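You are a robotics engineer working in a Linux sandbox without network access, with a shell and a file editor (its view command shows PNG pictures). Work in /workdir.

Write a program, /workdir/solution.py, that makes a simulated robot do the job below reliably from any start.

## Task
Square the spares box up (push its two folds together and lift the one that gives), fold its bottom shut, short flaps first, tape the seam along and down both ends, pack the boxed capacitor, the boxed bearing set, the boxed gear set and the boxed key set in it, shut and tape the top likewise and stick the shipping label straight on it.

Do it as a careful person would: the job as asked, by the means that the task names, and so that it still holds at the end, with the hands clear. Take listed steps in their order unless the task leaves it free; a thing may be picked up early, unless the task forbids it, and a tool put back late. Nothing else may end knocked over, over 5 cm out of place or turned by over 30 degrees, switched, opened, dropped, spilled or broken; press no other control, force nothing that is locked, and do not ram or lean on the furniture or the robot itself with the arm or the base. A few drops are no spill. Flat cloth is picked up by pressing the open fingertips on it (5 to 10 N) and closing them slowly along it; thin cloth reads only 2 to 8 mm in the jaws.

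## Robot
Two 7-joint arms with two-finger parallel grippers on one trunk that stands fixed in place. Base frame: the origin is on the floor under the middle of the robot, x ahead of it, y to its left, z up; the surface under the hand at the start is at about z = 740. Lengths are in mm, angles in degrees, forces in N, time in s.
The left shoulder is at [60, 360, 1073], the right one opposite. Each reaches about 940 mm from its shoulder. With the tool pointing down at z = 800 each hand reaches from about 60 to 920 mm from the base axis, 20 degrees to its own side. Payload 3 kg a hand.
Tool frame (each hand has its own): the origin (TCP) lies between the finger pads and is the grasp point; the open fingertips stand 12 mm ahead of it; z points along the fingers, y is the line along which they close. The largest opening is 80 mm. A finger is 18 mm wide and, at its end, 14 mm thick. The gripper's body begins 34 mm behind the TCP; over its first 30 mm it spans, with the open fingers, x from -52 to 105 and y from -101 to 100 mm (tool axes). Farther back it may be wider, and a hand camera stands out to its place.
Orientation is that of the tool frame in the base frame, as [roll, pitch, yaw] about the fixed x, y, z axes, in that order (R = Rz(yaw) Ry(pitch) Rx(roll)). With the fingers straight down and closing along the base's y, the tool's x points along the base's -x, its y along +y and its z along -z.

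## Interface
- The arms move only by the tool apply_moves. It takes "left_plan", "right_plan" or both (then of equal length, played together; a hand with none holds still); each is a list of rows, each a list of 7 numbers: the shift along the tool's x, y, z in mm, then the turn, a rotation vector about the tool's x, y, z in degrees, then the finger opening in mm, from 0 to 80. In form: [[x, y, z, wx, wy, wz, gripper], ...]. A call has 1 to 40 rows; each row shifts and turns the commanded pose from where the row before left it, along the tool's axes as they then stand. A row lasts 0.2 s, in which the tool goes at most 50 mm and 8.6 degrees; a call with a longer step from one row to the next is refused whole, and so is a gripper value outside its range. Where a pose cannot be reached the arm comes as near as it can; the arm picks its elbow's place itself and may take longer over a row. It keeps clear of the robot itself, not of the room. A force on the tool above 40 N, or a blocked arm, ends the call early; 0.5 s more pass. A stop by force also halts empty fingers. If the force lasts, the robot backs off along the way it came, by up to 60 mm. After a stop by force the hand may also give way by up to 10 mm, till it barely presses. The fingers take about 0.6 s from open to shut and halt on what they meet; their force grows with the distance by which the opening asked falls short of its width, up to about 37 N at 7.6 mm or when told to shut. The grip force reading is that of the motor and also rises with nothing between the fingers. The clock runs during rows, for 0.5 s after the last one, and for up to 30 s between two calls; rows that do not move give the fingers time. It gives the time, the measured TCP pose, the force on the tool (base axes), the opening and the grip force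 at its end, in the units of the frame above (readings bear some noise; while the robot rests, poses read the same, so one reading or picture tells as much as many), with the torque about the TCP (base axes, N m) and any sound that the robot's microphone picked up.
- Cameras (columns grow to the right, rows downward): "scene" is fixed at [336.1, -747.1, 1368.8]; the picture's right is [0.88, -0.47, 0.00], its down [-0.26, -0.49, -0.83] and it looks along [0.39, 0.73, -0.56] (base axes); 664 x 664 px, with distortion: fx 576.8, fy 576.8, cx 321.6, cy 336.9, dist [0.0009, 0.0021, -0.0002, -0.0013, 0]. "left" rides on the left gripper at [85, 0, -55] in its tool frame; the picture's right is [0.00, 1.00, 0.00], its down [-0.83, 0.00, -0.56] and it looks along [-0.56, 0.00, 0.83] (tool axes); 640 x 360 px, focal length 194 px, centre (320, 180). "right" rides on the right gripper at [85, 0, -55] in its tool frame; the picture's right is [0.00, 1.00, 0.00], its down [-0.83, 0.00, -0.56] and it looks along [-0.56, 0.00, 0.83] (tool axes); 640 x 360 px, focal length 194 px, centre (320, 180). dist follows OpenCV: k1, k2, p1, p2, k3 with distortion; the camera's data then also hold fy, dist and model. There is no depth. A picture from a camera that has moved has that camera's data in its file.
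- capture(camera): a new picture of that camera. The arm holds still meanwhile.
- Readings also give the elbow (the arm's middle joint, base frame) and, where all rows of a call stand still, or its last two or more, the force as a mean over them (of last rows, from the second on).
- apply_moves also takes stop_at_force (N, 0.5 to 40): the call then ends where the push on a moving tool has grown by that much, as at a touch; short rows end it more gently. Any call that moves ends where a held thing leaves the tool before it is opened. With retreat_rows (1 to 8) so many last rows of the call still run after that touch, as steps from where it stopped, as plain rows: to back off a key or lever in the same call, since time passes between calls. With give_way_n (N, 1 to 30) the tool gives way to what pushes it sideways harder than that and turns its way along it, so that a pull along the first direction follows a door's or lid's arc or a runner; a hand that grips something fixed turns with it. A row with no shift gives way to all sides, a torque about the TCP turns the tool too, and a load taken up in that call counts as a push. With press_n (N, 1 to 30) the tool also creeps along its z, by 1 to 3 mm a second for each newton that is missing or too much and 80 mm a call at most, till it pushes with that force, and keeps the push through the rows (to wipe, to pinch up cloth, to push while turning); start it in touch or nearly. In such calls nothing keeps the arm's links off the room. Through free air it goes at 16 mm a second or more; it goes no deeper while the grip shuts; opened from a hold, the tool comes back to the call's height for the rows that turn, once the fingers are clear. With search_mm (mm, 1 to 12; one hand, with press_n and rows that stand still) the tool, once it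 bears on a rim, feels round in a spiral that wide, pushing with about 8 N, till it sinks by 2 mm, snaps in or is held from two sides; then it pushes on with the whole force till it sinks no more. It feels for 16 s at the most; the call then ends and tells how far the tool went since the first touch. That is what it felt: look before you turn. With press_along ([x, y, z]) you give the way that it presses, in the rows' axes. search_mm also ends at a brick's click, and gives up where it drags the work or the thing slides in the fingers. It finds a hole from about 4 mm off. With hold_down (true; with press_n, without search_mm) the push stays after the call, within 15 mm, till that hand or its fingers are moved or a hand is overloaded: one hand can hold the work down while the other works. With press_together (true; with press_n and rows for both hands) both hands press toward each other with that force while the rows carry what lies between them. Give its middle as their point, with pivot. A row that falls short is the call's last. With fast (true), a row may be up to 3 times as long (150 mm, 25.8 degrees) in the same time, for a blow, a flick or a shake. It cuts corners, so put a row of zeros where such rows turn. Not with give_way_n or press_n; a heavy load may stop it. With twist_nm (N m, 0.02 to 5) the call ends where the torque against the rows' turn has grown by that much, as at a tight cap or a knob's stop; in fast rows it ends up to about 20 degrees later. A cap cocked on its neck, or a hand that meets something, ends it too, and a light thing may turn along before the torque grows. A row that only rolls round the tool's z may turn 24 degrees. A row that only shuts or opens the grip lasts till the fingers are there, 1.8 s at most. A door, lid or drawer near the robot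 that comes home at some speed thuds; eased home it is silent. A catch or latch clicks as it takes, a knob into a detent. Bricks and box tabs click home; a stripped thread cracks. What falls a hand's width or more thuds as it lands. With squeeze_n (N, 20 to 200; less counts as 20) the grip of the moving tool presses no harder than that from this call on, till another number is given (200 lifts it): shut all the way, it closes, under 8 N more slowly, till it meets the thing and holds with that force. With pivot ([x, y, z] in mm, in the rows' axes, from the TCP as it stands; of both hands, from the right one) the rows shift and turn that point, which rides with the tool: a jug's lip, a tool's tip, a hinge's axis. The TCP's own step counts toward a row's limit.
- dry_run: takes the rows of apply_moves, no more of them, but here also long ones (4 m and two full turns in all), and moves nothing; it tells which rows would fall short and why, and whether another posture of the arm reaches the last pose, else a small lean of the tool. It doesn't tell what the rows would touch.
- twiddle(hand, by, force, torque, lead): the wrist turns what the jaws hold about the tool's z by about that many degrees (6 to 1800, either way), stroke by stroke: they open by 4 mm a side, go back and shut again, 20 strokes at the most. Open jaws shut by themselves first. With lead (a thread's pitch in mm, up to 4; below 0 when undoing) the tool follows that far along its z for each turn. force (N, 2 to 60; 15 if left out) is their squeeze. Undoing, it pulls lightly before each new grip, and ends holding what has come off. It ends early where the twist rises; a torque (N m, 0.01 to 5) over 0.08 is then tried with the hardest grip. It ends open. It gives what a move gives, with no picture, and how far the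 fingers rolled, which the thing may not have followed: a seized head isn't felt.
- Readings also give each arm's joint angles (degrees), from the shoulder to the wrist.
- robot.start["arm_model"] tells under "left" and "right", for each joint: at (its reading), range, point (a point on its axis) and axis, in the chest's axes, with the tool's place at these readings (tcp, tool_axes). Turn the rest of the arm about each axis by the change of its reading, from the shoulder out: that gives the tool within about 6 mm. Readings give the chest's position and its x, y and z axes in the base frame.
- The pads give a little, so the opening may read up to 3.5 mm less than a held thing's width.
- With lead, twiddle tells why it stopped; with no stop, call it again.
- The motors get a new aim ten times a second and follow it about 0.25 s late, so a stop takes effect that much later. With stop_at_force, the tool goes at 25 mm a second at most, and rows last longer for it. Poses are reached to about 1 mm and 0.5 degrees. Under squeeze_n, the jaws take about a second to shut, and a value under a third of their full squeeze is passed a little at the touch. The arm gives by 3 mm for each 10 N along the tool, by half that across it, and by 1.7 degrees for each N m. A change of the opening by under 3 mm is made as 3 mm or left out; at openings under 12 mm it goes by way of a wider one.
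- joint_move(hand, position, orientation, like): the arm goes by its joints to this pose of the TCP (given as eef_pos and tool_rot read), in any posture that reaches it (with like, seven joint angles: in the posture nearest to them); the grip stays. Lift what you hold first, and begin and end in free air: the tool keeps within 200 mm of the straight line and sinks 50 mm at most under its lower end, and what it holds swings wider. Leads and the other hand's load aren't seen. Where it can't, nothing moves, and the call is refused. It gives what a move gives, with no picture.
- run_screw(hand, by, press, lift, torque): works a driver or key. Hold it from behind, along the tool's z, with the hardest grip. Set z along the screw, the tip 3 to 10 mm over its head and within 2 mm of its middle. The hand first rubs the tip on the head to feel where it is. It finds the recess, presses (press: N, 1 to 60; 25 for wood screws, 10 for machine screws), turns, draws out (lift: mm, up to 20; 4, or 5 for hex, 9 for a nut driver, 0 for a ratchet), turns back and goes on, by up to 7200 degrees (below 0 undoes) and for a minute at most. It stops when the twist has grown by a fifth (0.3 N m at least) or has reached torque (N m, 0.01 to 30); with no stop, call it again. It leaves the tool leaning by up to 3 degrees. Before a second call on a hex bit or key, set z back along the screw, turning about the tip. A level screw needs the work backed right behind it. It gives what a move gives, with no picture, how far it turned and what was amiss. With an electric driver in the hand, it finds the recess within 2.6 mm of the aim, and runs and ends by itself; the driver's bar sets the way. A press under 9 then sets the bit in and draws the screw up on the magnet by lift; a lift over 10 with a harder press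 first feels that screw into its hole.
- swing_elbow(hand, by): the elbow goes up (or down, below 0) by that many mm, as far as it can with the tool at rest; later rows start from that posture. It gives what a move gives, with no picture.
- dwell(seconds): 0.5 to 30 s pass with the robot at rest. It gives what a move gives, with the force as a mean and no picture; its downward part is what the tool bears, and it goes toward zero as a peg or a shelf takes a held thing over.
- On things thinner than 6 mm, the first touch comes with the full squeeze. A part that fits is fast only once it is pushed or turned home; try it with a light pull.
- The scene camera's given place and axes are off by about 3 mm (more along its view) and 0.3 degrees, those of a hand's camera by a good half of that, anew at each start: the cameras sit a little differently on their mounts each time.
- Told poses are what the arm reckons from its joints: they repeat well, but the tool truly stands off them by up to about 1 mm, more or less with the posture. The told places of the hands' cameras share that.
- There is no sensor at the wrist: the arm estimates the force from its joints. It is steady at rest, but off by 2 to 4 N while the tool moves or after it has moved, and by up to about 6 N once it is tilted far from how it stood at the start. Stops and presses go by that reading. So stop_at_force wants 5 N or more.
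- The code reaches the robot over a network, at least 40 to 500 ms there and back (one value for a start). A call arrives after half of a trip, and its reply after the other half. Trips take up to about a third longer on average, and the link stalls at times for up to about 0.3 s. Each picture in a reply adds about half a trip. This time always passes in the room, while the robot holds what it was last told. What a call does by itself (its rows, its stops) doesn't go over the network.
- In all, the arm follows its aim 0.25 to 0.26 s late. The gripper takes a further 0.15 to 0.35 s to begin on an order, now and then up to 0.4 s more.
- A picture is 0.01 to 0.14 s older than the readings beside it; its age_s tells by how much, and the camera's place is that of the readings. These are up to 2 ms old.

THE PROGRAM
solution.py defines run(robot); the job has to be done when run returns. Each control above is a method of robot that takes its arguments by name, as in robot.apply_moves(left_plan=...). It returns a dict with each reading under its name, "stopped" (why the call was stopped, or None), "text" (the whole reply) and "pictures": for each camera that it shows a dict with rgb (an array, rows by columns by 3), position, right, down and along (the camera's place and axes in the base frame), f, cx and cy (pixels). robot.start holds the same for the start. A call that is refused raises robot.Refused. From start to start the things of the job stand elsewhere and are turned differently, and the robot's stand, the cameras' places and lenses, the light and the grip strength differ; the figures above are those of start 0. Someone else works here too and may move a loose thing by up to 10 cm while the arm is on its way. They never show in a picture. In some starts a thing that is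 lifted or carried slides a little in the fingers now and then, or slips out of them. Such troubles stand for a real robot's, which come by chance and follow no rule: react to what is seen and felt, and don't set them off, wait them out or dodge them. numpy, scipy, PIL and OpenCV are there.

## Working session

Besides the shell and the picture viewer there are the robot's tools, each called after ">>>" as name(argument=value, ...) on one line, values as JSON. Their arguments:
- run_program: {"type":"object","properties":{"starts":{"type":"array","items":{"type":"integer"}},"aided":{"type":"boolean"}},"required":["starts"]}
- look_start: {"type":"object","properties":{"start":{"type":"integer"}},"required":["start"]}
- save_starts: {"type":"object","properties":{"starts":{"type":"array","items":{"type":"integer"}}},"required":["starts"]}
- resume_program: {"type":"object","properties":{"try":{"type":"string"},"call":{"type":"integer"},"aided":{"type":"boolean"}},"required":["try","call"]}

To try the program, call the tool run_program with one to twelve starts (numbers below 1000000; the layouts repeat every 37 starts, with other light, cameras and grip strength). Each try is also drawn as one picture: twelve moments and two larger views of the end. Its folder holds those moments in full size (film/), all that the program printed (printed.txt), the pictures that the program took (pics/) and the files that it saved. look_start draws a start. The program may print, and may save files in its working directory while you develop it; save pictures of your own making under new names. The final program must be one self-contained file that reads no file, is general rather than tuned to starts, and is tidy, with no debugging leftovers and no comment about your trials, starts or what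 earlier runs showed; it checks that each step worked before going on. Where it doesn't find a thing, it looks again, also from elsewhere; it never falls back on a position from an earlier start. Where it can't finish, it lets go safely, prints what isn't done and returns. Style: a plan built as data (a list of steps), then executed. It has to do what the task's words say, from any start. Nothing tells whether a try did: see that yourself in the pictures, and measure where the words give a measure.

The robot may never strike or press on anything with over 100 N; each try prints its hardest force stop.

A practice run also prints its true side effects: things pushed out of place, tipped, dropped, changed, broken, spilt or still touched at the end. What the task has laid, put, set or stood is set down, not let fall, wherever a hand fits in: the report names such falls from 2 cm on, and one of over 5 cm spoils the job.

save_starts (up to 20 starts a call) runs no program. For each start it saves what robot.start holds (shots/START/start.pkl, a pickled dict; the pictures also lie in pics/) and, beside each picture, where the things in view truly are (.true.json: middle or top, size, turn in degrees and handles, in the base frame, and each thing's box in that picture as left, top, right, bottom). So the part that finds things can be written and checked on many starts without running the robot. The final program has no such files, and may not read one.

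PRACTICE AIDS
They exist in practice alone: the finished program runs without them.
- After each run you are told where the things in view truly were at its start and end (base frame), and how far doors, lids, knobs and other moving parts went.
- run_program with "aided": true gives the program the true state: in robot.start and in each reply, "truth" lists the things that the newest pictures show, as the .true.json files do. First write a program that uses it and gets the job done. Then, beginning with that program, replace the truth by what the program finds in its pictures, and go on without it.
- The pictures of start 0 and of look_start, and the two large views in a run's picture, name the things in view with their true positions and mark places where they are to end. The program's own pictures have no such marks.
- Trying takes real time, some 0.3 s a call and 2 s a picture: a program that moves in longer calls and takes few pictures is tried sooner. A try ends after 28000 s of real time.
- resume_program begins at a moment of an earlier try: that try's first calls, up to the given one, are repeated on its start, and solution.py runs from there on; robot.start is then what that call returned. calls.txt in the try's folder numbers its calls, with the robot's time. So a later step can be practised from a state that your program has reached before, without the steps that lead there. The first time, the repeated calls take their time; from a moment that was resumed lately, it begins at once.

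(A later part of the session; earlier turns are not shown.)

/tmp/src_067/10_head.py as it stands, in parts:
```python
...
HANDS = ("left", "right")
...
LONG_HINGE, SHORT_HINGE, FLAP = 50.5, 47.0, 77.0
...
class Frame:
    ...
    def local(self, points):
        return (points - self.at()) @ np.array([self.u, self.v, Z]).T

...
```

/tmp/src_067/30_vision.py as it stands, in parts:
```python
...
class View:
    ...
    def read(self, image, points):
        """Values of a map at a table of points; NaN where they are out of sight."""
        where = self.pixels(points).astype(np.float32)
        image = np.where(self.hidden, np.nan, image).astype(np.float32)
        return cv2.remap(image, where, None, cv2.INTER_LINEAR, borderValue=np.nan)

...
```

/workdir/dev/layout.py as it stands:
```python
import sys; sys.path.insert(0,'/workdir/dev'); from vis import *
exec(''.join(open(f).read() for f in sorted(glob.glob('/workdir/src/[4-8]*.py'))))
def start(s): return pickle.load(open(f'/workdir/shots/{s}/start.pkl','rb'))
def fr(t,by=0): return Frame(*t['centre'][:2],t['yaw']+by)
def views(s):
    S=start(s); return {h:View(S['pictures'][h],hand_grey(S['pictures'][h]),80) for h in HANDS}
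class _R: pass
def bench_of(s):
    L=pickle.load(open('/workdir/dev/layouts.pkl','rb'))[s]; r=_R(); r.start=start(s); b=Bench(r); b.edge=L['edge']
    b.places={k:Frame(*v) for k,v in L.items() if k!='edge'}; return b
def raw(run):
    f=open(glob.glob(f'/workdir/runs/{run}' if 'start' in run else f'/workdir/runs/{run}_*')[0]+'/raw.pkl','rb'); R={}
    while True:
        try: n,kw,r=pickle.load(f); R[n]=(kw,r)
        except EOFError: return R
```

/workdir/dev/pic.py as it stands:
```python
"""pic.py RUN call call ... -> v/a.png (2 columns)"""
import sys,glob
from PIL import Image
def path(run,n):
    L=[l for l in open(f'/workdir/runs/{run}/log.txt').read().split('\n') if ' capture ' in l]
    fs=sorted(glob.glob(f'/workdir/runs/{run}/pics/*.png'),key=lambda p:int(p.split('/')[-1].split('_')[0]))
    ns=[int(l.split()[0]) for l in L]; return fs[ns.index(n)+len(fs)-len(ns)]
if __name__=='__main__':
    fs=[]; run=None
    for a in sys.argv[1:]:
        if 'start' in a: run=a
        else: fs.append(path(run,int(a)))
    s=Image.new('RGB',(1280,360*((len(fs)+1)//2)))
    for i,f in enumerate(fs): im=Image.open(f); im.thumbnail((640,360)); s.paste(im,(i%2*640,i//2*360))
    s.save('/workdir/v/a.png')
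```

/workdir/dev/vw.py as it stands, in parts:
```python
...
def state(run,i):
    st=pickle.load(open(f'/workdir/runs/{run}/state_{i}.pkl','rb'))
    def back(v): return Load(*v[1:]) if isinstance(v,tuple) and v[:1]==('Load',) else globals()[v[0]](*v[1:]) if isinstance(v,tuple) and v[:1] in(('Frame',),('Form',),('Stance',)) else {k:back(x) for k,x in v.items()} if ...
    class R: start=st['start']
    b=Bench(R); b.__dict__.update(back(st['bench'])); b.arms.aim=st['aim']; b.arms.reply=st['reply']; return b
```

```bash
cd /workdir && sed -n 5,9p runs/067_start13/steps.txt; cat > /tmp/a.py <<'E'
exec(open('/workdir/dev/vw.py').read())
np.set_printoptions(precision=1,suppress=True)
b=state('067_start13',7); print(b.box,b.mid,b.form); R=raw('067_start13')
for n in (82,83):
    r=R[n][1]
    for h in HANDS:
        p=np.array(r[h+'_eef_pos']); A=Rotation.from_euler('xyz',r[h+'_tool_rot'],degrees=True).as_matrix(); print(n,h,b.box.local(p+12*A[:,2])-(0,0,b.mid+LONG_HINGE),r[h+'_joint angles'],r[h+'_wrist_torque'])
print(len(R[83][0]['left_plan']))
E
python3 /tmp/a.py; grep -h "^[0-9]* t.*fold_left_flap:1371" runs/067_*/log.txt | sed -E 's/apply_moves[^|]*//' | cut -c1-140; python3 dev/pic.py 067_start13 76 77 91 92
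```

```text
4@46 fold the short t143 e[2. 2.7 0.4] [89 50 -1 2]/90.3 [68 69 0 0]
5@57 turn the box l t163 e[ 0.8 3.3 -1.6] [92 50 1 3]/90.0 [68 69 0 0]
6@67 fold the first t188 e[ 0.8 4.1 -1.6] [92 61 41 5]/90.7 [86 87 43 1]
7@77 fold the secon t242 e[ 0.6 3.2 -1.9] [92 82 54 47]/89.9 [87 87 52 47]
8@103 tape the botto t407 e[ 1.5 3.5 -1.6] [92 90 86 93]/89.9 [90 90 90 90]
Frame(x=np.float64(645.0206516926195), y=np.float64(-129.86419704631544), yaw=np.float64(-17.593326854204946)) 126.0 Form(corner=np.float64(92.347254545953), short=np.float64(61.26723946606865), right=np.float64(41.3631476946891), left=np.float64(4.746851808258084))
82 left [-0.4 87.1  8.1] [-7.2, 49.8, 39.9, 87.0, 32.9, 52.4, -108.0] [-0.1, 0.52, -0.19]
82 right [  0.5 -37.9   1.4] [30.5, 20.0, -12.5, 114.3, 6.2, 46.2, -57.8] [-0.01, 0.35, -0.08]
83 left [ 3.8 31.2 35.2] [-3.5, 49.3, 42.1, 86.0, 33.6, 48.4, -104.8] [-0.37, 0.31, 0.04]
83 right [  2.6 -44.6   0.4] [29.9, 19.7, -12.5, 114.9, 6.4, 45.7, -58.7] [-0.15, 0.18, -0.11]
40
94 t228.3 | l [633.1 -47.  933.7] F[1.1 1.4 7.8] w50.0 | r [ 611.7 -117.8  929.9] F[-0.9  0.6  9. ] w49.7
95 t229.4 | l [633.  -47.  933.6] F[1.1 1.4 7.6] w50.0 | r [ 611.7 -117.8  929.9] F[-0.8  0.5  9. ] w49.7
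329 t766.3 | l [586.4  12.3 860.3] F[0.9 1.4 6.7] w50.0 | r [593.2 -61.  856.4] F[-1.  -1.2  9.8] w49.7
330 t767.4 | l [586.4  12.3 860.2] F[1.  1.4 6.5] w50.0 | r [593.2 -61.  856.4] F[-1.2 -1.1  9.9] w49.7
88 t225.3 | l [635.  -35.8 934.7] F[ 0.2 -0.8  4.9] w50.0 | r [ 618.5 -107.3  930.9] F[-6.6 -1.7 11.6] w49.7
89 t226.6 | l [635.  -35.8 934.5] F[ 0.4 -0.8  4.5] w50.0 | r [ 618.5 -107.3  930.9] F[-6.5 -1.7 11.7] w49.7
354 t898.5 | l [607.7  13.6 860.1] F[-0.3 -0.9  5.7] w50.0 | r [612.7 -60.1 857. ] F[-2.9 -0.6 11.4] w50.0
355 t899.7 | l [607.7  13.5 860. ] F[-0.2 -0.9  5.5] w50.0 | r [612.7 -60.1 857. ] F[-2.8 -0.9 11.4] w50.0
85 t224.8 | l [608.4  39.9 934.7] F[-1.  -1.3 10.7] w50.0 | r [607.5 -33.5 931.1] F[-0.9 -0.1 10. ] w50.0
86 t226.1 | l [608.4  39.9 934.6] F[-1.  -1.3 10.4] w50.0 | r [607.6 -33.5 931.1] F[-0.9  0.  10.1] w50.0
358 t911.2 | l [605.7  28.4 860.6] F[0.2 0.2 8.6] w50.0 | r [611.6 -44.4 857.3] F[-0.6  1.3 11.4] w49.7
359 t912.5 | l [605.7  28.4 860.3] F[0.2 0.2 8.3] w50.0 | r [611.6 -44.4 857.3] F[-0.6  1.4 11.5] w49.7
83 t205.6 | l [660.8 -91.7 958.4] F[0.  4.1 1.3] w50.0 | r [ 634.  -173.3  928.9] F[ 0.  -3.   4.3] w49.8 STOP stopped in row 31 (left hand)
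98 t236.3 | l [ 650.5 -115.1  935.6] F[-0.1  1.   6.6] w50.0 | r [ 629.9 -184.8  930.1] F[-0.5  1.3 10.6] w49.9
99 t237.4 | l [ 650.7 -114.9  935.4] F[0.  1.1 6.4] w50.0 | r [ 629.9 -184.8  930.1] F[-0.6  1.1 10.6] w49.9
341 t819.8 | l [610.  -45.8 860.4] F[-0.2 -0.5  7.5] w50.0 | r [ 603.  -118.8  856.9] F[ 0.9  1.4 10.9] w50.2
342 t821.0 | l [610.  -45.8 860.3] F[-0.1 -0.5  7.3] w50.0 | r [ 603.  -118.8  856.9] F[ 0.9  1.3 10.8] w50.2
87 t198.0 | l [604.5  30.2 934. ] F[-3.  -0.2  7.2] w49.9 | r [603.5 -43.  931.2] F[-0.6  0.1 13.2] w49.9
88 t199.0 | l [604.5  30.2 933.9] F[-3.1 -0.2  7. ] w49.9 | r [603.5 -43.  931.2] F[-0.8  0.3 13.1] w49.9
86 t225.6 | l [620.9 -10.5 934.2] F[0.1 1.7 9.1] w49.9 | r [624.  -84.7 930.6] F[-4.7  1.2 12. ] w49.6
87 t226.8 | l [620.9 -10.5 934.1] F[0.1 1.7 8.9] w49.9 | r [624.  -84.7 930.6] F[-4.7  1.2 12.1] w49.6
329 t841.7 | l [594.1  95.7 860.9] F[-0.1  1.5  9.5] w49.6 | r [593.1  23.2 856.4] F[-1.8  1.3 11.3] w49.9
330 t843.0 | l [594.1  95.7 860.8] F[-0.2  1.5  9.2] w49.6 | r [593.1  23.2 856.4] F[-1.9  1.3 11.3] w49.9
84 t201.2 | l [674.7 -98.1 934.8] F[ 0.5  3.5 10.6] w49.9 | r [ 659.9 -171.   930.6] F[-2.3 -1.1 10.4] w49.6
85 t202.2 | l [674.6 -98.1 934.7] F[ 0.4  3.5 10.4] w49.9 | r [ 660.  -171.   930.6] F[-2.2 -1.  10.5] w49.6
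330 t745.8 | l [599.3  -4.9 860.8] F[2.6 2.8 8.5] w49.6 | r [606.5 -77.5 856.6] F[-0.2  0.6 10.1] w49.9
331 t746.7 | l [599.3  -4.9 860.7] F[2.6 2.7 8.3] w49.6 | r [606.5 -77.5 856.6] F[-0.2  0.6 10.2] w49.9
111 t254.5 | l [645.6 -68.1 933.9] F[ 1.2 -1.2  6.3] w50.0 | r [ 625.1 -139.6  930.2] F[-3.  -0.2 10.8] w50.0
112 t255.5 | l [645.6 -68.1 933.7] F[ 1.1 -1.2  6. ] w50.0 | r [ 625.1 -139.6  930.2] F[-3.  -0.2 10.8] w50.0
355 t795.4 | l [618.5 -62.9 860.2] F[-0.4 -1.1  6. ] w49.7 | r [ 621.9 -137.8  856. ] F[-0.4 -0.6  8.9] w50.0
356 t796.4 | l [618.5 -62.9 860.1] F[-0.6 -1.2  5.8] w49.7 | r [ 621.9 -137.8  856. ] F[-0.4 -0.7  8.9] w50.0
93 t223.7 | l [594.4  38.6 933.2] F[ 0.8 -2.5  9.5] w49.9 | r [593.6 -35.8 930.4] F[-2.6 -0.1  7.9] w49.9
94 t224.8 | l [594.4  38.6 933.1] F[ 0.7 -2.5  9.2] w49.9 | r [593.6 -35.8 930.4] F[-2.6  0.   7.8] w49.9
329 t797.9 | l [565.1 170.5 860.4] F[ 3.4 -1.7  8. ] w49.9 | r [566.3  98.5 856.7] F[-0.7  0.9  8.7] w49.6
330 t799.0 | l [565.1 170.5 860.3] F[ 3.4 -1.7  7.8] w49.9 | r [566.3  98.5 856.7] F[-0.7  0.9  8.7] w49.6
93 t247.2 | l [634.2 -49.1 934.6] F[-0.3 -0.8  5.8] w50.0 | r [ 611.3 -119.2  930.7] F[-1.6 -0.8 12.4] w50.0
94 t248.5 | l [634.2 -49.1 934.5] F[-0.4 -0.8  5.5] w50.0 | r [ 611.3 -119.2  930.7] F[-1.5 -0.7 12.4] w50.0
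336 t877.4 | l [588.8  48.2 860.5] F[-0.8  0.5  6. ] w49.7 | r [590.4 -23.7 856.7] F[-0.8 -0.2 11.6] w50.0
337 t878.7 | l [588.8  48.2 860.4] F[-0.8  0.5  5.8] w49.7 | r [590.4 -23.7 856.7] F[-0.7 -0.2 11.7] w50.0
91 t203.3 | l [615.2 -37.2 935.1] F[0.1 0.1 6.5] w49.9 | r [ 595.1 -107.9  931.1] F[-0.4  0.1 12.4] w49.9
92 t204.2 | l [615.2 -37.2 934.9] F[0.  0.1 6.3] w49.9 | r [ 595.1 -107.9  931.2] F[-0.4  0.2 12.3] w49.9
325 t732.3 | l [585.5  25.6 859.7] F[ 1.6 -2.6  4.6] w49.9 | r [591.2 -48.7 857.2] F[0.4 0.3 9.3] w49.9
326 t733.3 | l [585.5  25.6 859.6] F[ 1.6 -2.6  4.4] w49.9 | r [591.2 -48.7 857.2] F[0.4 0.4 9.2] w49.9
83 t199.9 | l [ 634.2 -100.6  934.7] F[0.6 0.4 3.2] w49.9 | r [ 636.3 -174.2  930.9] F[-2.2 -1.9 11.1] w49.9
84 t200.9 | l [ 634.4 -100.1  934.5] F[0.6 0.3 2.8] w49.9 | r [ 636.3 -174.2  930.9] F[-2.3 -1.9 11.1] w49.9
351 t804.6 | l [592.9 -16.1 859.8] F[2.9 1.7 4.9] w49.9 | r [583.7 -87.2 857. ] F[-2.   2.2 11.6] w49.7
352 t805.6 | l [592.9 -16.1 859.7] F[2.9 1.7 3.6] w49.9 | r [583.7 -87.2 857. ] F[-2.2  2.1 11.7] w49.7
```

View /workdir/v/a.png

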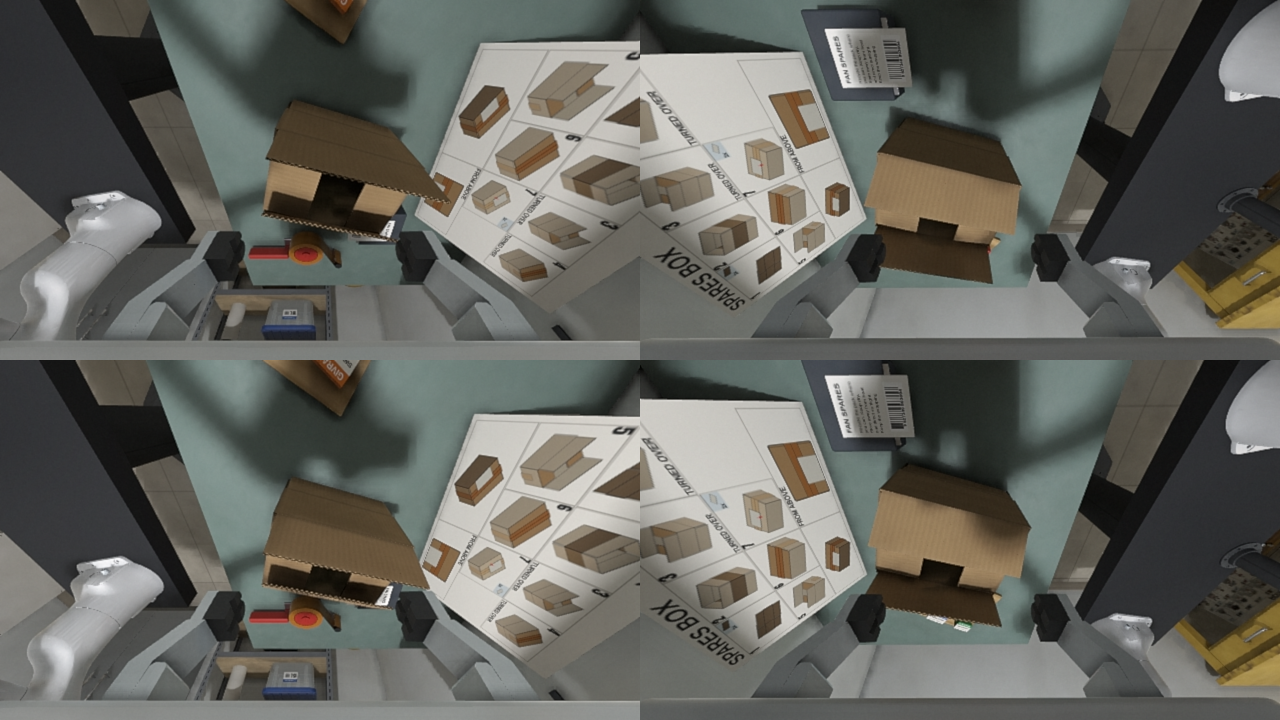

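```bash
cd /workdir && awk '/^== 21/,/^== 22/' runs/067_start22/log.txt | grep -v "fit " | grep -v "heard: rip$" | sed -E 's/\| l [^|]*//' | cut -c1-170 | sed -n '40,125p'
```

```text
374 t836.9 apply_moves roll:1518<lay:1534<seam:1582 | r [405.7 -55.5 989.1] F[ 0.9 -5.5  7.2] w22.0
375 t838.3 apply_moves roll:1518<lay:1534<seam:1582 | r [405.2 -55.5 988.6] F[ 0.7 -6.7  8.9] w22.0
376 t840.5 apply_moves roll:1518<lay:1534<seam:1582 | r [379.3 -57.5 981.4] F[ 1.6 -5.6 10.6] w22.0
377 t842.7 apply_moves roll:1518<near_end:1585<tape_seam:1615 | r [346.8 -60.  988. ] F[ 1.5 -4.5  3. ] w22.0
378 t845.5 apply_moves roll:1518<hover:1522<near_end:1587 | r [330.2 -61.3 944.9] F[ 0.7 -4.4  3.7] w22.0
379 t847.1 apply_moves roll:1518<lay:1534<near_end:1588 | r [342.5 -60.6 944.9] F[ 1.  -5.2  3.7] w22.0
380 t848.5 apply_moves roll:1518<lay:1534<near_end:1588 | r [345.6 -60.3 945. ] F[-2.5 -6.1  4. ] w22.0
381 t849.9 apply_moves roll:1518<lay:1534<near_end:1588 | r [347.  -60.1 945.2] F[-3.2 -5.4  3.5] w22.0
382 t851.2 apply_moves roll:1518<lay:1534<near_end:1588 | r [348.3 -59.4 944.7] F[-2.1 -6.2  3.6] w22.3
383 t852.9 apply_moves roll:1518<lay:1534<near_end:1588 | r [350.3 -59.6 934. ] F[-2.1 -5.7  4. ] w22.6
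384 t854.4 apply_moves roll:1518<lay:1534<near_end:1588 | r [352.6 -59.7 923.7] F[-2.1 -6.   3.1] w22.9
385 t856.0 apply_moves roll:1518<lay:1534<near_end:1588 | r [354.8 -59.7 913.1] F[-3.3 -4.7  2.5] w23.2
      >> heard: snap, rip
386 t857.2 apply_moves roll:1518<cut:1592<tape_seam:1615 | r [345.9 -60.4 913.6] F[ 1.9 -5.5  2.8] w23.2
387 t859.0 apply_moves roll:1518<cut:1594<tape_seam:1615 | r [ 359.3  -59.4 1013.3] F[ 0.9 -6.3  2. ] w23.2
388 t860.2 apply_moves withdraw:1600<tape_seam:1617<outcome:1896 | r [ 360.1  -59.1 1083.8] F[ 0.8 -6.7  2.9] w22.9
      >> heard: snap
389 t862.4 apply_moves withdraw:1601<tape_seam:1617<outcome:1896 | r [ 360.3  -59.8 1083.4] F[ 0.5 -5.9  1.9] w22.9
390 t865.6 apply_moves withdraw:1602<tape_seam:1617<outcome:1896 | r [ 686.9 -335.9 1058.6] F[ 1.3 -5.4  4.1] w22.0
391 t869.4 apply_moves put_back:887<tape_seam:1618<outcome:1896 | r [ 605.9 -560.9  918. ] F[ 0.8 -0.7 -2.5] w22.0
392 t871.4 apply_moves put_back:888<tape_seam:1618<outcome:1896 | r [ 604.4 -560.9  791.8] F[ 0.5  0.6 -3.5] w22.0
393 t874.2 apply_moves put_back:889<tape_seam:1618<outcome:1896 | r [ 605.1 -561.   767.8] F[ 1.1 -0.4 -1. ] w22.0 STOP stopped in row 10 (right hand): the force on the t
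      >> stopped in row 10 (right hand): the force on the tool changed by as much as was asked; the commanded pose now lies on the row's line, as far along as the tool go
394 t875.8 apply_moves grip:723<release:881<put_back:890 | r [ 604.9 -560.   767.9] F[ 1.4 -0.5  0.4] w52.1
395 t877.2 apply_moves put_back:891<tape_seam:1618<outcome:1896 | r [ 606.5 -560.6  837.5] F[ 0.  -1.7 -0.2] w52.1
396 t878.8 apply_moves rise:734<travel:770<peer:791 | r [ 609.5 -560.8 1059.7] F[0.1 1.  0.2] w52.1
397 t882.0 joint_move swing:739<travel:771<peer:791 | r [ 609.3 -560.8 1059.7] F[0.5 0.5 0.5] w52.1
398 t885.6 apply_moves cross:750<travel:772<peer:791 | r [ 583.8 -165.9 1111.2] F[ 1.2 -0.1  0.1] w80.0
399 t885.6 capture look:671<peer:792<views_of:905 left
400 t885.6 capture look:671<peer:792<views_of:905 right
401 t889.0 apply_moves cross:750<travel:772<park:786 | r [ 468.4 -440.4 1100.5] F[0.9 0.8 0.7] w80.0
402 t892.8 apply_moves cross:750<travel:772<peer:791 | r [ 468.2 -440.5 1100.5] F[0.8 0.1 0.4] w80.0
403 t892.8 capture look:671<peer:792<is_taped:1630 left
404 t896.8 apply_moves cross:750<travel:772<park:786 | r [ 469.3 -439.9 1100.7] F[0.2 0.5 0.8] w80.0
405 t900.6 apply_moves cross:750<travel:772<peer:791 | r [751.4 -45.7 957.6] F[ 0.3 -0.2  1.5] w80.0
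406 t900.6 capture look:671<peer:792<is_taped:1630 right
407 t905.0 apply_moves cross:750<travel:772<shut_flaps:1550 | r [ 470.5 -439.8 1102.5] F[ 0.5 -0.1  0.4] w80.0
408 t906.8 apply_moves shut_flaps:1551<tape_seam:1611<outcome:1896 | r [ 470.5 -439.9 1102.4] F[-0.5 -0.9  0. ] w80.0
409 t908.0 apply_moves shut_flaps:1552<tape_seam:1611<outcome:1896 | r [ 470.6 -440.  1102.3] F[-0.3 -0.9  0. ] w80.0
410 t909.7 apply_moves shut_flaps:1553<tape_seam:1611<outcome:1896 | r [ 470.4 -439.9 1102.5] F[-0.3 -0.9  0. ] w80.0
411 t913.8 apply_moves cross:750<travel:772<peer:791 | r [ 623.8 -561.   896.2] F[0.2 0.4 1. ] w80.0
412 t913.8 capture look:671<peer:792<see:929 right
413 t915.5 apply_moves take_gun:1398<tape_seam:1612<outcome:1896 | r [ 596.4 -562.3  823.1] F[ 1.  -1.1  2. ] w56.1
414 t918.6 apply_moves take:873<take_gun:1399<tape_seam:1612 | r [ 605.1 -561.6  767.7] F[ 0.6 -0.3  0.7] w56.1
415 t920.2 apply_moves grip:723<take:875<take_gun:1399 | r [ 606.  -561.6  768.5] F[-0.2  0.   3.1] w22.0
416 t920.2 capture look:671<handle_pixels:1405<bring_gun:1558 right
417 t923.0 apply_moves bring_gun:1559<tape_seam:1615<outcome:1896 | r [ 606.8 -562.2  917.5] F[ 1.4 -0.5 -4.2] w22.0
418 t929.3 apply_moves bring_gun:1560<tape_seam:1615<outcome:1896 | r [ 761.5 -123.4 1064.7] F[ 0.3 -5.4  7.4] w0.0 STOP stopped in row 28 (right hand): the held thing le
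      >> heard: thud, thud
      >> stopped in row 28 (right hand): the held thing left the tool; the commanded pose is now the measured one
419 t930.3 apply_moves withdraw:1600<tape_seam:1617<outcome:1896 | r [ 761.8 -124.3 1101.3] F[ 1.3 -6.1  6.1] w0.0
420 t933.8 apply_moves withdraw:1601<tape_seam:1617<outcome:1896 | r [ 761.7 -123.8 1101.5] F[ 1.1 -5.9  7. ] w0.0
421 t936.6 apply_moves withdraw:1602<tape_seam:1617<outcome:1896 | r [ 686.6 -336.  1060.3] F[ 1.1 -5.1  8.5] w0.0
422 t937.8 apply_moves grip:723<get_clear:1882<outcome:1901 | r [ 686.7 -337.  1059.6] F[ 0.8 -6.   7. ] w0.0
423 t938.8 apply_moves get_clear:1886<outcome:1901<attempt:1907 | r [ 686.9 -336.8 1059.4] F[ 0.4 -6.   7.1] w0.0
424 t939.8 apply_moves rise:734<get_clear:1887<outcome:1901 | r [ 686.9 -336.3 1059.4] F[ 1.7 -5.4  5.7] w0.0
425 t942.8 joint_move swing:739<travel:771<peer:791 | r [ 686.5 -336.6 1059.7] F[ 1.1 -6.7  6.2] w0.0
426 t946.8 apply_moves cross:750<travel:772<peer:791 | r [ 579.1 -166.9 1110.6] F[ 1.1 -0.2  0.2] w79.4
427 t946.8 capture look:671<peer:792<views_of:905 left
428 t946.8 capture look:671<peer:792<views_of:905 right
429 t950.3 apply_moves cross:750<travel:772<park:786 | r [ 470.2 -441.1 1099.6] F[ 1.6 -1.   1.7] w79.4
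430 t954.1 apply_moves cross:750<travel:772<peer:791 | r [ 470.1 -441.  1099.2] F[0.6 1.3 0.2] w79.4
431 t954.1 capture look:671<peer:792<is_taped:1630 left
432 t955.5 apply_moves rise:734<travel:770<park:786 | r [ 470.4 -441.  1099.1] F[ 1.  -0.2  0.2] w79.4
433 t959.7 joint_move swing:739<travel:771<park:786 | r [ 470.4 -441.1 1099.1] F[ 1.1 -1.2  0.5] w79.4
434 t961.0 apply_moves cross:750<travel:772<park:786 | r [ 470.4 -441.2 1099.1] F[ 1.7 -1.3  0.3] w79.4
435 t964.9 apply_moves cross:750<travel:772<peer:791 | r [752.3 -45.  960.8] F[ 0.3 -1.2  1.5] w79.4
436 t964.9 capture look:671<peer:792<is_taped:1630 right
437 t966.2 apply_moves rise:734<travel:770<peer:791 | r [ 742.6  -49.4 1059.1] F[ 0.7 -1.3  0.4] w79.4
438 t970.8 joint_move swing:739<travel:771<peer:791 | r [ 470.  -360.2 1149.3] F[1.4 0.2 0.9] w79.4
439 t974.2 apply_moves cross:750<travel:772<peer:791 | r [ 470.8 -290.2 1149.6] F[ 1.  -1.1  1.3] w79.4
440 t974.2 capture look:671<peer:792<views_from:901 left
441 t974.2 capture look:671<peer:792<views_from:901 right
442 t976.5 apply_moves cross:750<travel:772<peer:791 | r [ 599.4 -370.2 1150.2] F[0.7 0.7 0. ] w79.4
443 t976.5 capture look:671<peer:792<views_from:901 left
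444 t976.5 capture look:671<peer:792<views_from:901 right
445 t980.4 apply_moves cross:750<travel:772<peer:791 | r [ 779.  -182.5 1090.1] F[ 0.2 -0.8  0.8] w79.4
446 t980.4 capture look:671<peer:792<views_of:905 left
447 t980.4 capture look:671<peer:792<views_of:905 right
448 t984.2 apply_moves cross:750<travel:772<park:786 | r [ 779.  -182.5 1090.1] F[ 0.9 -0.2  0.8] w79.4
449 t988.2 joint_move swing:739<travel:771<right_gun:1470 | r [ 782.1  -86.5 1060. ] F[ 0.3  1.2 -1. ] w79.4
450 t990.0 apply_moves cross:750<travel:772<right_gun:1470 | r [ 795.1  -22.8 1018.3] F[ 0.1  0.  -0.5] w64.2
      >> right hand out of reach, approached as far as the arm can: row 5 (row 5: the arm is stretched; short by 31.0 mm and 0.0 degrees)
451 t994.4 apply_moves travel:776<right_gun:1470<return_gun:1486 | r [ 471.8 -439.9 1101.4] F[ 0.1  0.2 -1. ] w80.0
452 t1003.2 joint_move swing:739<travel:779<right_gun:1470 | r [ 470.  -439.9 1099.9] F[-0.1  1.  -1.4] w80.0
453 t1006.2 apply_moves cross:750<travel:780<right_gun:1470 | r [ 699.8 -122.1 1067.5] F[ 0.3 -0.5 -1.5] w63.9
```

View /workdir/runs/067_start22/film.png

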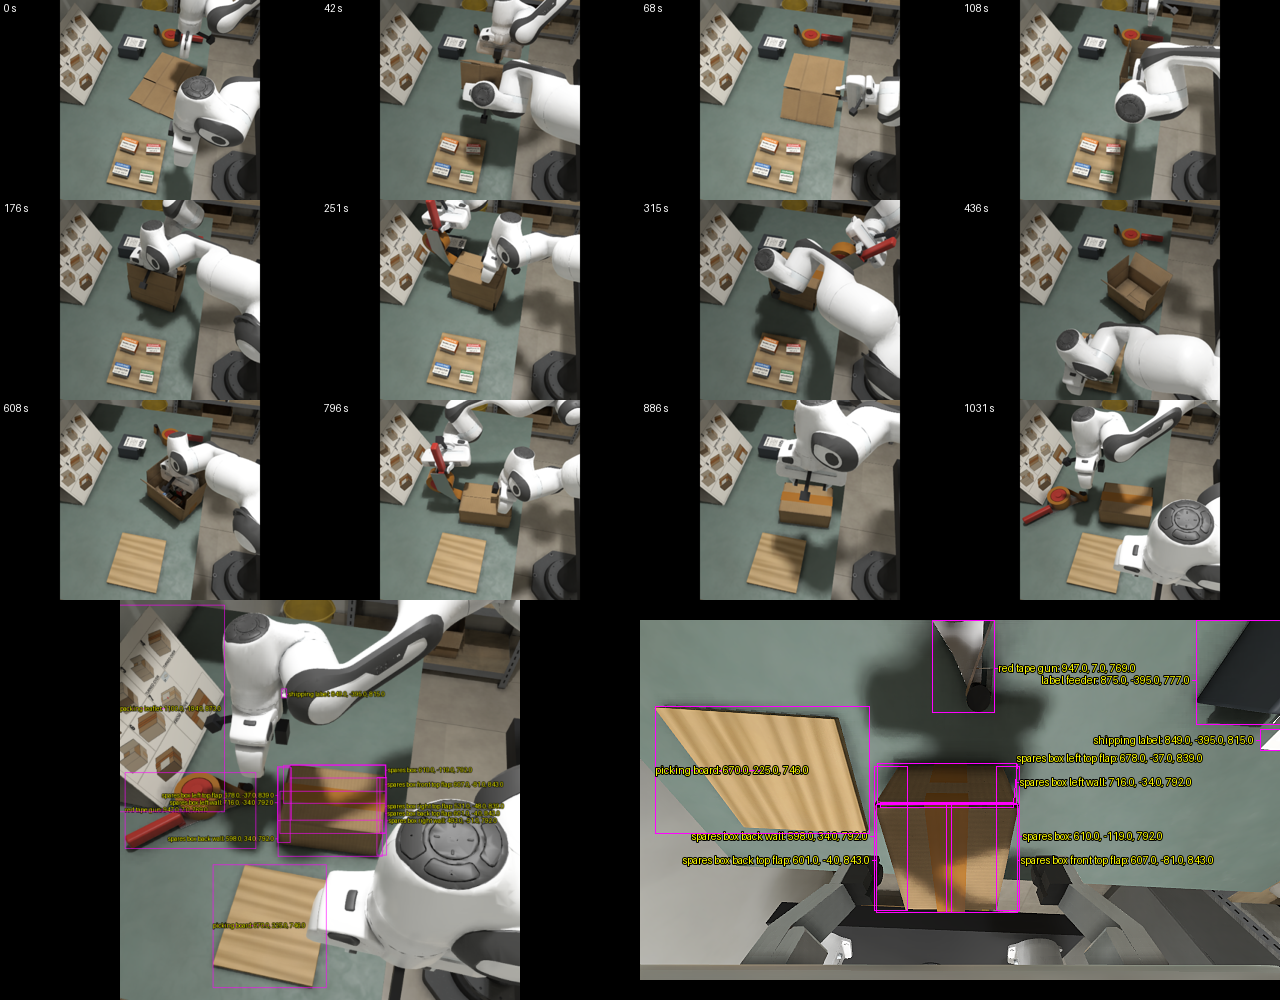

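```bash
cd /workdir && cat > dev/far.py <<'E'
"""far.py RUN.. : felt push / width / rip on both end walls"""
import sys,glob,re; sys.path.insert(0,'/workdir/dev'); from layout import raw; import numpy as np
for a in sys.argv[1:]:
  for d in sorted(glob.glob(f'/workdir/runs/{a}*')):
    run=d.split('/')[-1]; R=raw(run); out=None
    for l in open(d+'/log.txt'):
        if not l[0].isdigit(): continue
        k='far' if 'far_end' in l else 'near' if 'near_end' in l else None
        n=int(l.split()[0])
        if k and 'hover' in l and not out: r=R[n][1]; F0=np.array(r['right_ft_force']); out=f"{run[4:]:8}{k:4} {n} g{r['right_gripper_force']:.0f}:"; z=r['right_eef_pos'][2]; x=r['right_eef_pos'][0]
        elif k and 'lay' in l and out:
            r=R[n][1]; f=abs((np.array(r['right_ft_force'])-F0)[0]); h=str(r.get('heard')); zz=r['right_eef_pos'][2]
            out+=(' |' if abs(zz-z)>4 else '')+f" {f:.1f}"+("'"*int(round(max(0,r['right_width']-22)/.3)))[:6]+('R' if 'rip' in h else '')+('S' if 'snap' in h else ''); z=zz; dx=abs(r['right_eef_pos'][0]-x)
        elif out: print(out,f'd{dx:.0f}'); out=None
E
python3 dev/far.py 067 066 | grep far | sort -k4,4 ; python3 dev/pic.py 067_start22 403 406
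```

```text
start13 far  103 g20: 0.5 1.6 2.8 3.5'R 4.0' 4.1' | 4.4''R | 3.3'' 4.4'' | 3.2'''R 3.7''' d26
start13 far  118 g20: 0.4 2.5 3.5 4.4R | 3.8R | 3.5'R 3.7' | 3.9' d19
start13 far  173 g20: 1.0 2.9 3.6 3.8' 4.0'R 3.7'' 2.9'' | 2.8''' 5.1''''R | 3.1'''' 4.3''''' | 4.6'''''R d29
start13 far  248 g20: 0.7 2.1 4.0R 4.1 5.0' | 2.7'R 4.7' | 3.4'' 4.3'' | 3.3'''R 5.3'''' d26
start13 far  361 g20: 0.1 0.6 0.8 3.5'R 4.8' | 3.7'R 4.2'' | 2.8'' 4.0''' | 2.9'''R 4.5'''' d32
start22 far  104 g23: 1.0 1.4 2.3'R | 3.6' 4.1''R | 4.7'' | 3.7''' d23
start22 far  350 g23: 0.8 2.0 4.3 | 4.5 | 3.2' | 3.8' 4.6'R d22
start8  far  122 g23: 0.2 2.9 4.2'R | 2.6' 5.0'R | 3.2'' | 4.6''R d21
start8  far  368 g23: 0.2 3.7R 5.3' | 3.7' 4.4'R | 3.5' 3.2'' | 4.4''R d20
start6  far  104 g24: 1.4 3.5 3.7R 5.2 | 3.7 4.3'R | 4.8' | 3.4'R 4.0'' d21
start6  far  170 g24: 0.6 3.7R 4.1 | 3.0R 3.6' | 4.0'' 4.5'' | 3.9''R 4.6''' d22
start6  far  414 g24: 1.3 3.0 3.1R 3.3' | 4.4'R | 6.1''R | 4.0'' 6.4'' d21
start25 far  114 g25: 0.1 2.8 3.4R 4.2 | 2.7'R | 3.9' 4.6''' | 3.5'''R 3.9''' d22
start25 far  356 g25: 0.4 2.2 2.8R 4.3 | 4.8'R | 4.7' | 3.5'R 4.7' d22
start1  far  103 g26: 0.9 1.0 4.2R | 6.1'R | 3.3' 4.8' | 2.6'R 4.8' d21
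start1  far  342 g26: 0.2 1.7 3.3R 3.5' 4.1' 4.2' | 4.1''R 5.3'' | 5.5''' | 3.7''' 4.7'''R d25
start24 far  113 g27: 0.5 2.0 6.1R | 3.1 3.4'R | 4.3' | 3.4'R 4.5'' d22
start24 far  349 g27: 1.4 2.7 4.9R | 3.7R 4.2 | 5.2'R | 4.7' d18
start19 far  107 g31: 0.5 2.1 5.0R | 3.7R 4.6' | 5.3' | 2.9'R 4.3' d20
start20 far  106 g34: 0.2 3.5 4.7R | 4.5R | 5.9 | 5.4R d16
start20 far  352 g34: 1.2 1.3 4.8R | 3.9R 4.5 | 5.0' | 2.0'R 4.4' d22
start3  far  111 g34: 0.2 1.6R 4.3 4.5' | 3.6'R 4.8' | 5.9' | 4.5'R d19
start3  far  113 g34: 0.6 2.3R 4.9 | 5.1R | 4.8 | 5.7R d14
start3  far  345 g34: 0.1 2.4 4.3R | 3.8R 4.0' | 3.8' 4.5' | 4.7'R d22
start9  far  103 g35: 0.4 3.2 4.7R | 4.8R | 4.9 | 4.8R d16
start9  far  371 g36: 1.7R 4.5 | 4.8R | 4.2R 5.4R | 4.6R d14
start0  far  112 g37: 0.4 2.4 4.9R | 3.1R 4.2 | 3.3'R | 5.2' d18
start0  far  114 g37: 0.1 3.0R 4.6 | 3.7R 5.0 | 4.8 | 4.1R 4.1 d18
start0  far  349 g37: 2.4 3.9 5.8R | 4.4 | 3.9R 5.2 | 6.0 d14
start11 far  108 g37: 1.2 3.9 5.4R | 1.6 5.9R | 5.2R | 6.6 d17
start11 far  374 g37: 0.8 4.2 | 3.5R 5.4 | 5.5R | 6.2 d15
start23 far  131 g38: 0.4 2.1 4.4R | 4.6R | 4.0 5.4 | 3.9R 5.2 d19
start23 far  375 g38: 0.2 0.3 4.5R | 3.7R 5.0 | 4.1R 5.2 | 3.9 5.6 d22
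start2  far  111 g39: 1.9 3.5 6.0R | 2.9R 4.8 | 6.6 | 3.9R 5.9 d16
start2  far  351 g39: 0.9 5.9R | 2.7 6.5R | 6.2 | 4.9R d12
start7  far  341 g41: 2.3 4.5R | 4.3R | 4.9 | 4.5R d12
start7  far  103 g42: 0.3 3.0 5.6R | 6.0R | 5.2 | 4.6R d14
start12 far  106 g45: 0.6 3.0 4.7R | 4.6R | 3.9 4.9 | 5.7R d18
start12 far  378 g45: 0.3 2.2 5.7R | 4.4R | 5.6 | 4.8R d16
```

View /workdir/v/a.png

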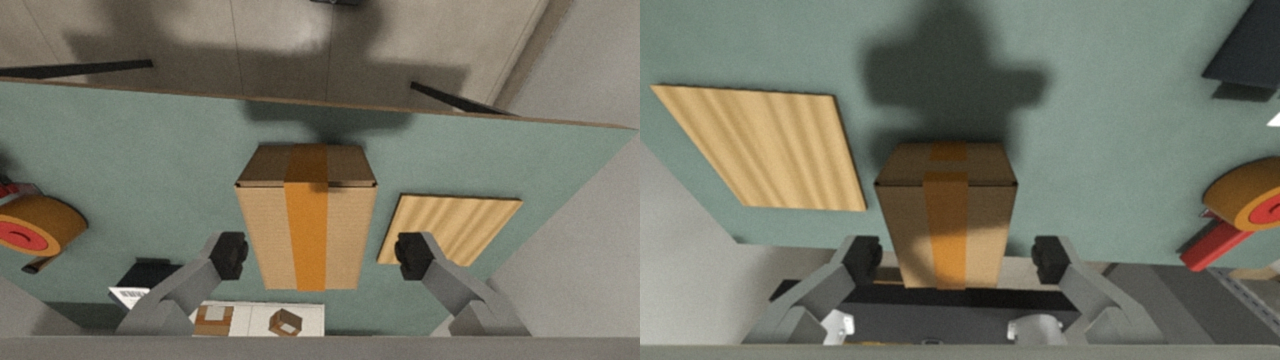

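```bash
cd /workdir && python3 dev/far.py 067 066 | grep near | sort -k4,4; cat dev/ends.py | head -30
```

```text
start13 near 136 g20: 0.8 3.2' | 1.6'' 2.9''' | 2.6'''' | 4.7'''''' d23
start13 near 149 g20: 0.4 4.0R 3.9' 3.8''R | 2.2''' 4.2''''' | 3.1'''''R 2.9'''''' | 2.0'''''' d25
start13 near 205 g20: 2.4 3.9' 3.3' 4.2'' 3.7''' 4.1'''' | 5.3'''' | 3.2''''' 4.5''''' | 4.1'''''' d25
start13 near 280 g20: 0.9 4.4' | 2.4'' | 0.9''' 3.1''''' | 1.6''''' 2.3'''''' d28
start13 near 394 g20: 4.6R | 5.2R | 5.9 | 4.1 5.6R d12
start22 near 133 g22: 1.0 3.5R 4.9' | 5.5''R | 2.9'' 4.9''' | 4.6'''R d19
start22 near 378 g23: 0.3 3.2 3.9R 2.8' | 2.8''R | 2.8'''R | 4.0''''RS d25
start8  near 151 g23: 0.1 2.3 4.1'R | 3.4' 4.0''R | 3.8''R 4.0''' | 2.1''' 3.6'''' d28
start8  near 400 g23: 0.9 1.7 3.2'R | 3.6''R | 2.8'' 3.3'''R | 3.9''''RS d26
start25 near 143 g24: 1.2 2.9 5.8R | 3.5 5.0R | 2.8' | 4.8'''R d20
start6  near 132 g24: 0.7 3.8 5.1 | 3.0 5.0R | 4.6 | 3.4' d20
start6  near 201 g24: 1.6 4.9 | 4.5 | 3.6 3.7R | 5.7'R d19
start6  near 444 g24: 1.4 1.1 2.8R 3.0' | 3.9''R 3.5''' | 2.5''''R 4.2''''' | 4.1''''''RS d31
start25 near 384 g25: 1.5 2.9 4.6 | 3.9R 4.9R | 4.4' | 3.2'R 3.7''' d22
start1  near 131 g26: 1.4 4.4R | 3.5'R | 5.6' | 2.5'' 3.1'''R d20
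start1  near 374 g26: 0.6 3.2R 4.5 | 6.7'R | 4.1' 4.5' | 3.5'R 4.9'' d20
start24 near 377 g27: 0.6 3.3 4.3 | 4.0R 4.6' | 3.6' 4.5' | 4.4''R d22
start24 near 142 g28: 0.0 2.6R 4.5' | 4.5'R | 4.3' | 3.4''R d21
start19 near 135 g31: 0.7 2.9 3.8R 4.0 5.4 | 3.1'R 5.2' | 5.2' | 4.5'R d22
start20 near 135 g34: 1.0 2.2R 4.9 | 3.8R 5.7 | 4.0 6.3 | 6.6 d20
start20 near 383 g34: 0.7 5.6R | 3.1 4.5R | 5.2 | 5.6R d17
start3  near 139 g34: 2.3 4.3R | 3.8'R | 4.4' | 4.5'R d15
start3  near 140 g34: 2.5 4.6R | 5.0'R | 3.7' 4.6' | 4.9'R d16
start3  near 373 g34: 2.2 4.8'R | 4.8'R | 5.8' | 3.7'R 5.5' d15
start9  near 130 g35: 2.0 2.7 5.1R | 3.4R 5.4 | 3.8 5.2 | 4.5R d20
start9  near 399 g35: 0.4 0.3 3.0R 5.0 | 5.1R | 3.2 4.8 | 5.0'R d22
start11 near 405 g36: 0.5 0.0 4.8R | 3.8R 5.5 | 3.4 4.9 | 4.2R d21
start0  near 141 g37: 0.4 2.5 5.0R | 5.5R | 4.5 | 4.6R d17
start0  near 144 g37: 0.1 2.0 3.8R 3.7 4.5 | 3.4'R | 4.8' | 4.9'R d22
start0  near 378 g37: 0.2 2.9R 3.9 3.8 5.6 | 4.7R | 5.0 | 6.3R d20
start11 near 138 g37: 1.1 1.9 3.9R 5.9 | 6.1R | 3.9 | 4.4R d18
start2  near 141 g38: 0.5 4.5R | 4.5 | 4.7R | 5.0R d17
start23 near 161 g38: 4.2 | 3.6 4.9R | 3.8 6.1 | 4.3R d14
start23 near 405 g38: 5.3R | 2.6 5.3R | 5.2 | 5.3R d13
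start2  near 379 g39: 0.8 2.9R 4.3 | 5.5R | 4.2 | 6.0R d18
start7  near 131 g41: 0.6 2.6R 5.4 | 5.2R | 5.0 | 5.3R d18
start7  near 366 g41: 0.6 1.0 3.4R 5.0 | 5.3R | 4.2 | 5.5R d18
start12 near 135 g45: 0.5 3.0R 4.1 5.4 | 5.3R | 5.7 | 4.7R d18
start12 near 405 g45: 0.5 2.6 5.4R | 4.7R | 5.3 | 4.6R d18
import sys; sys.path.insert(0,'/workdir/dev'); from vis import *
# ends.py run... : unrolled end walls + lid of every is_taped picture
rows=[]
for run in sys.argv[1:]:
    S=[x for x in shots(run) if 'is_taped' in x[5] and 'views_of' not in x[5]]; row=[]
    for n,c,P,v,T,l in S:
        t=T['spares box']; up=t['centre'][2]<820; cor=T.get('left wall',{}).get('now',90)
        b=Frame(*t['centre'][:2],t['yaw']).moved(76.75*cos(cor),(-1 if up else 1)*76.75*sin(cor)).facing(0); lid=t['centre'][2]-740+52.5
        e=-SIDE[c]; line=[(e*a,lid) for a in np.arange(40,113.5,.5)]+[(e*113.5,lid-d) for d in np.arange(0,105,.5)]
        g=b.place([[(a,y,z) for y in np.arange(-50,50,.5)] for a,z in line])
        im=cv2.remap(P['rgb'],v.pixels(g).astype(np.float32),None,cv2.INTER_CUBIC); im=np.clip(im*(150/np.percentile(im[150:],80)),0,255).astype(np.uint8)
        for d in range(0,101,10): cv2.line(im,(0,147+2*d),(20 if d%50 else 40,147+2*d),(255,255,255),1)
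        cv2.putText(im,f'{run[-7:]} {n}',(2,14),0,.45,(255,255,255)); row.append(im)
    rows+=row
while len(rows)%8 and len(rows)>8: rows.append(rows[0]*0)
cv2.imwrite('/workdir/v/a.png',np.vstack([np.hstack(rows[i:i+8]) for i in range(0,len(rows),8)])[...,::-1])
```

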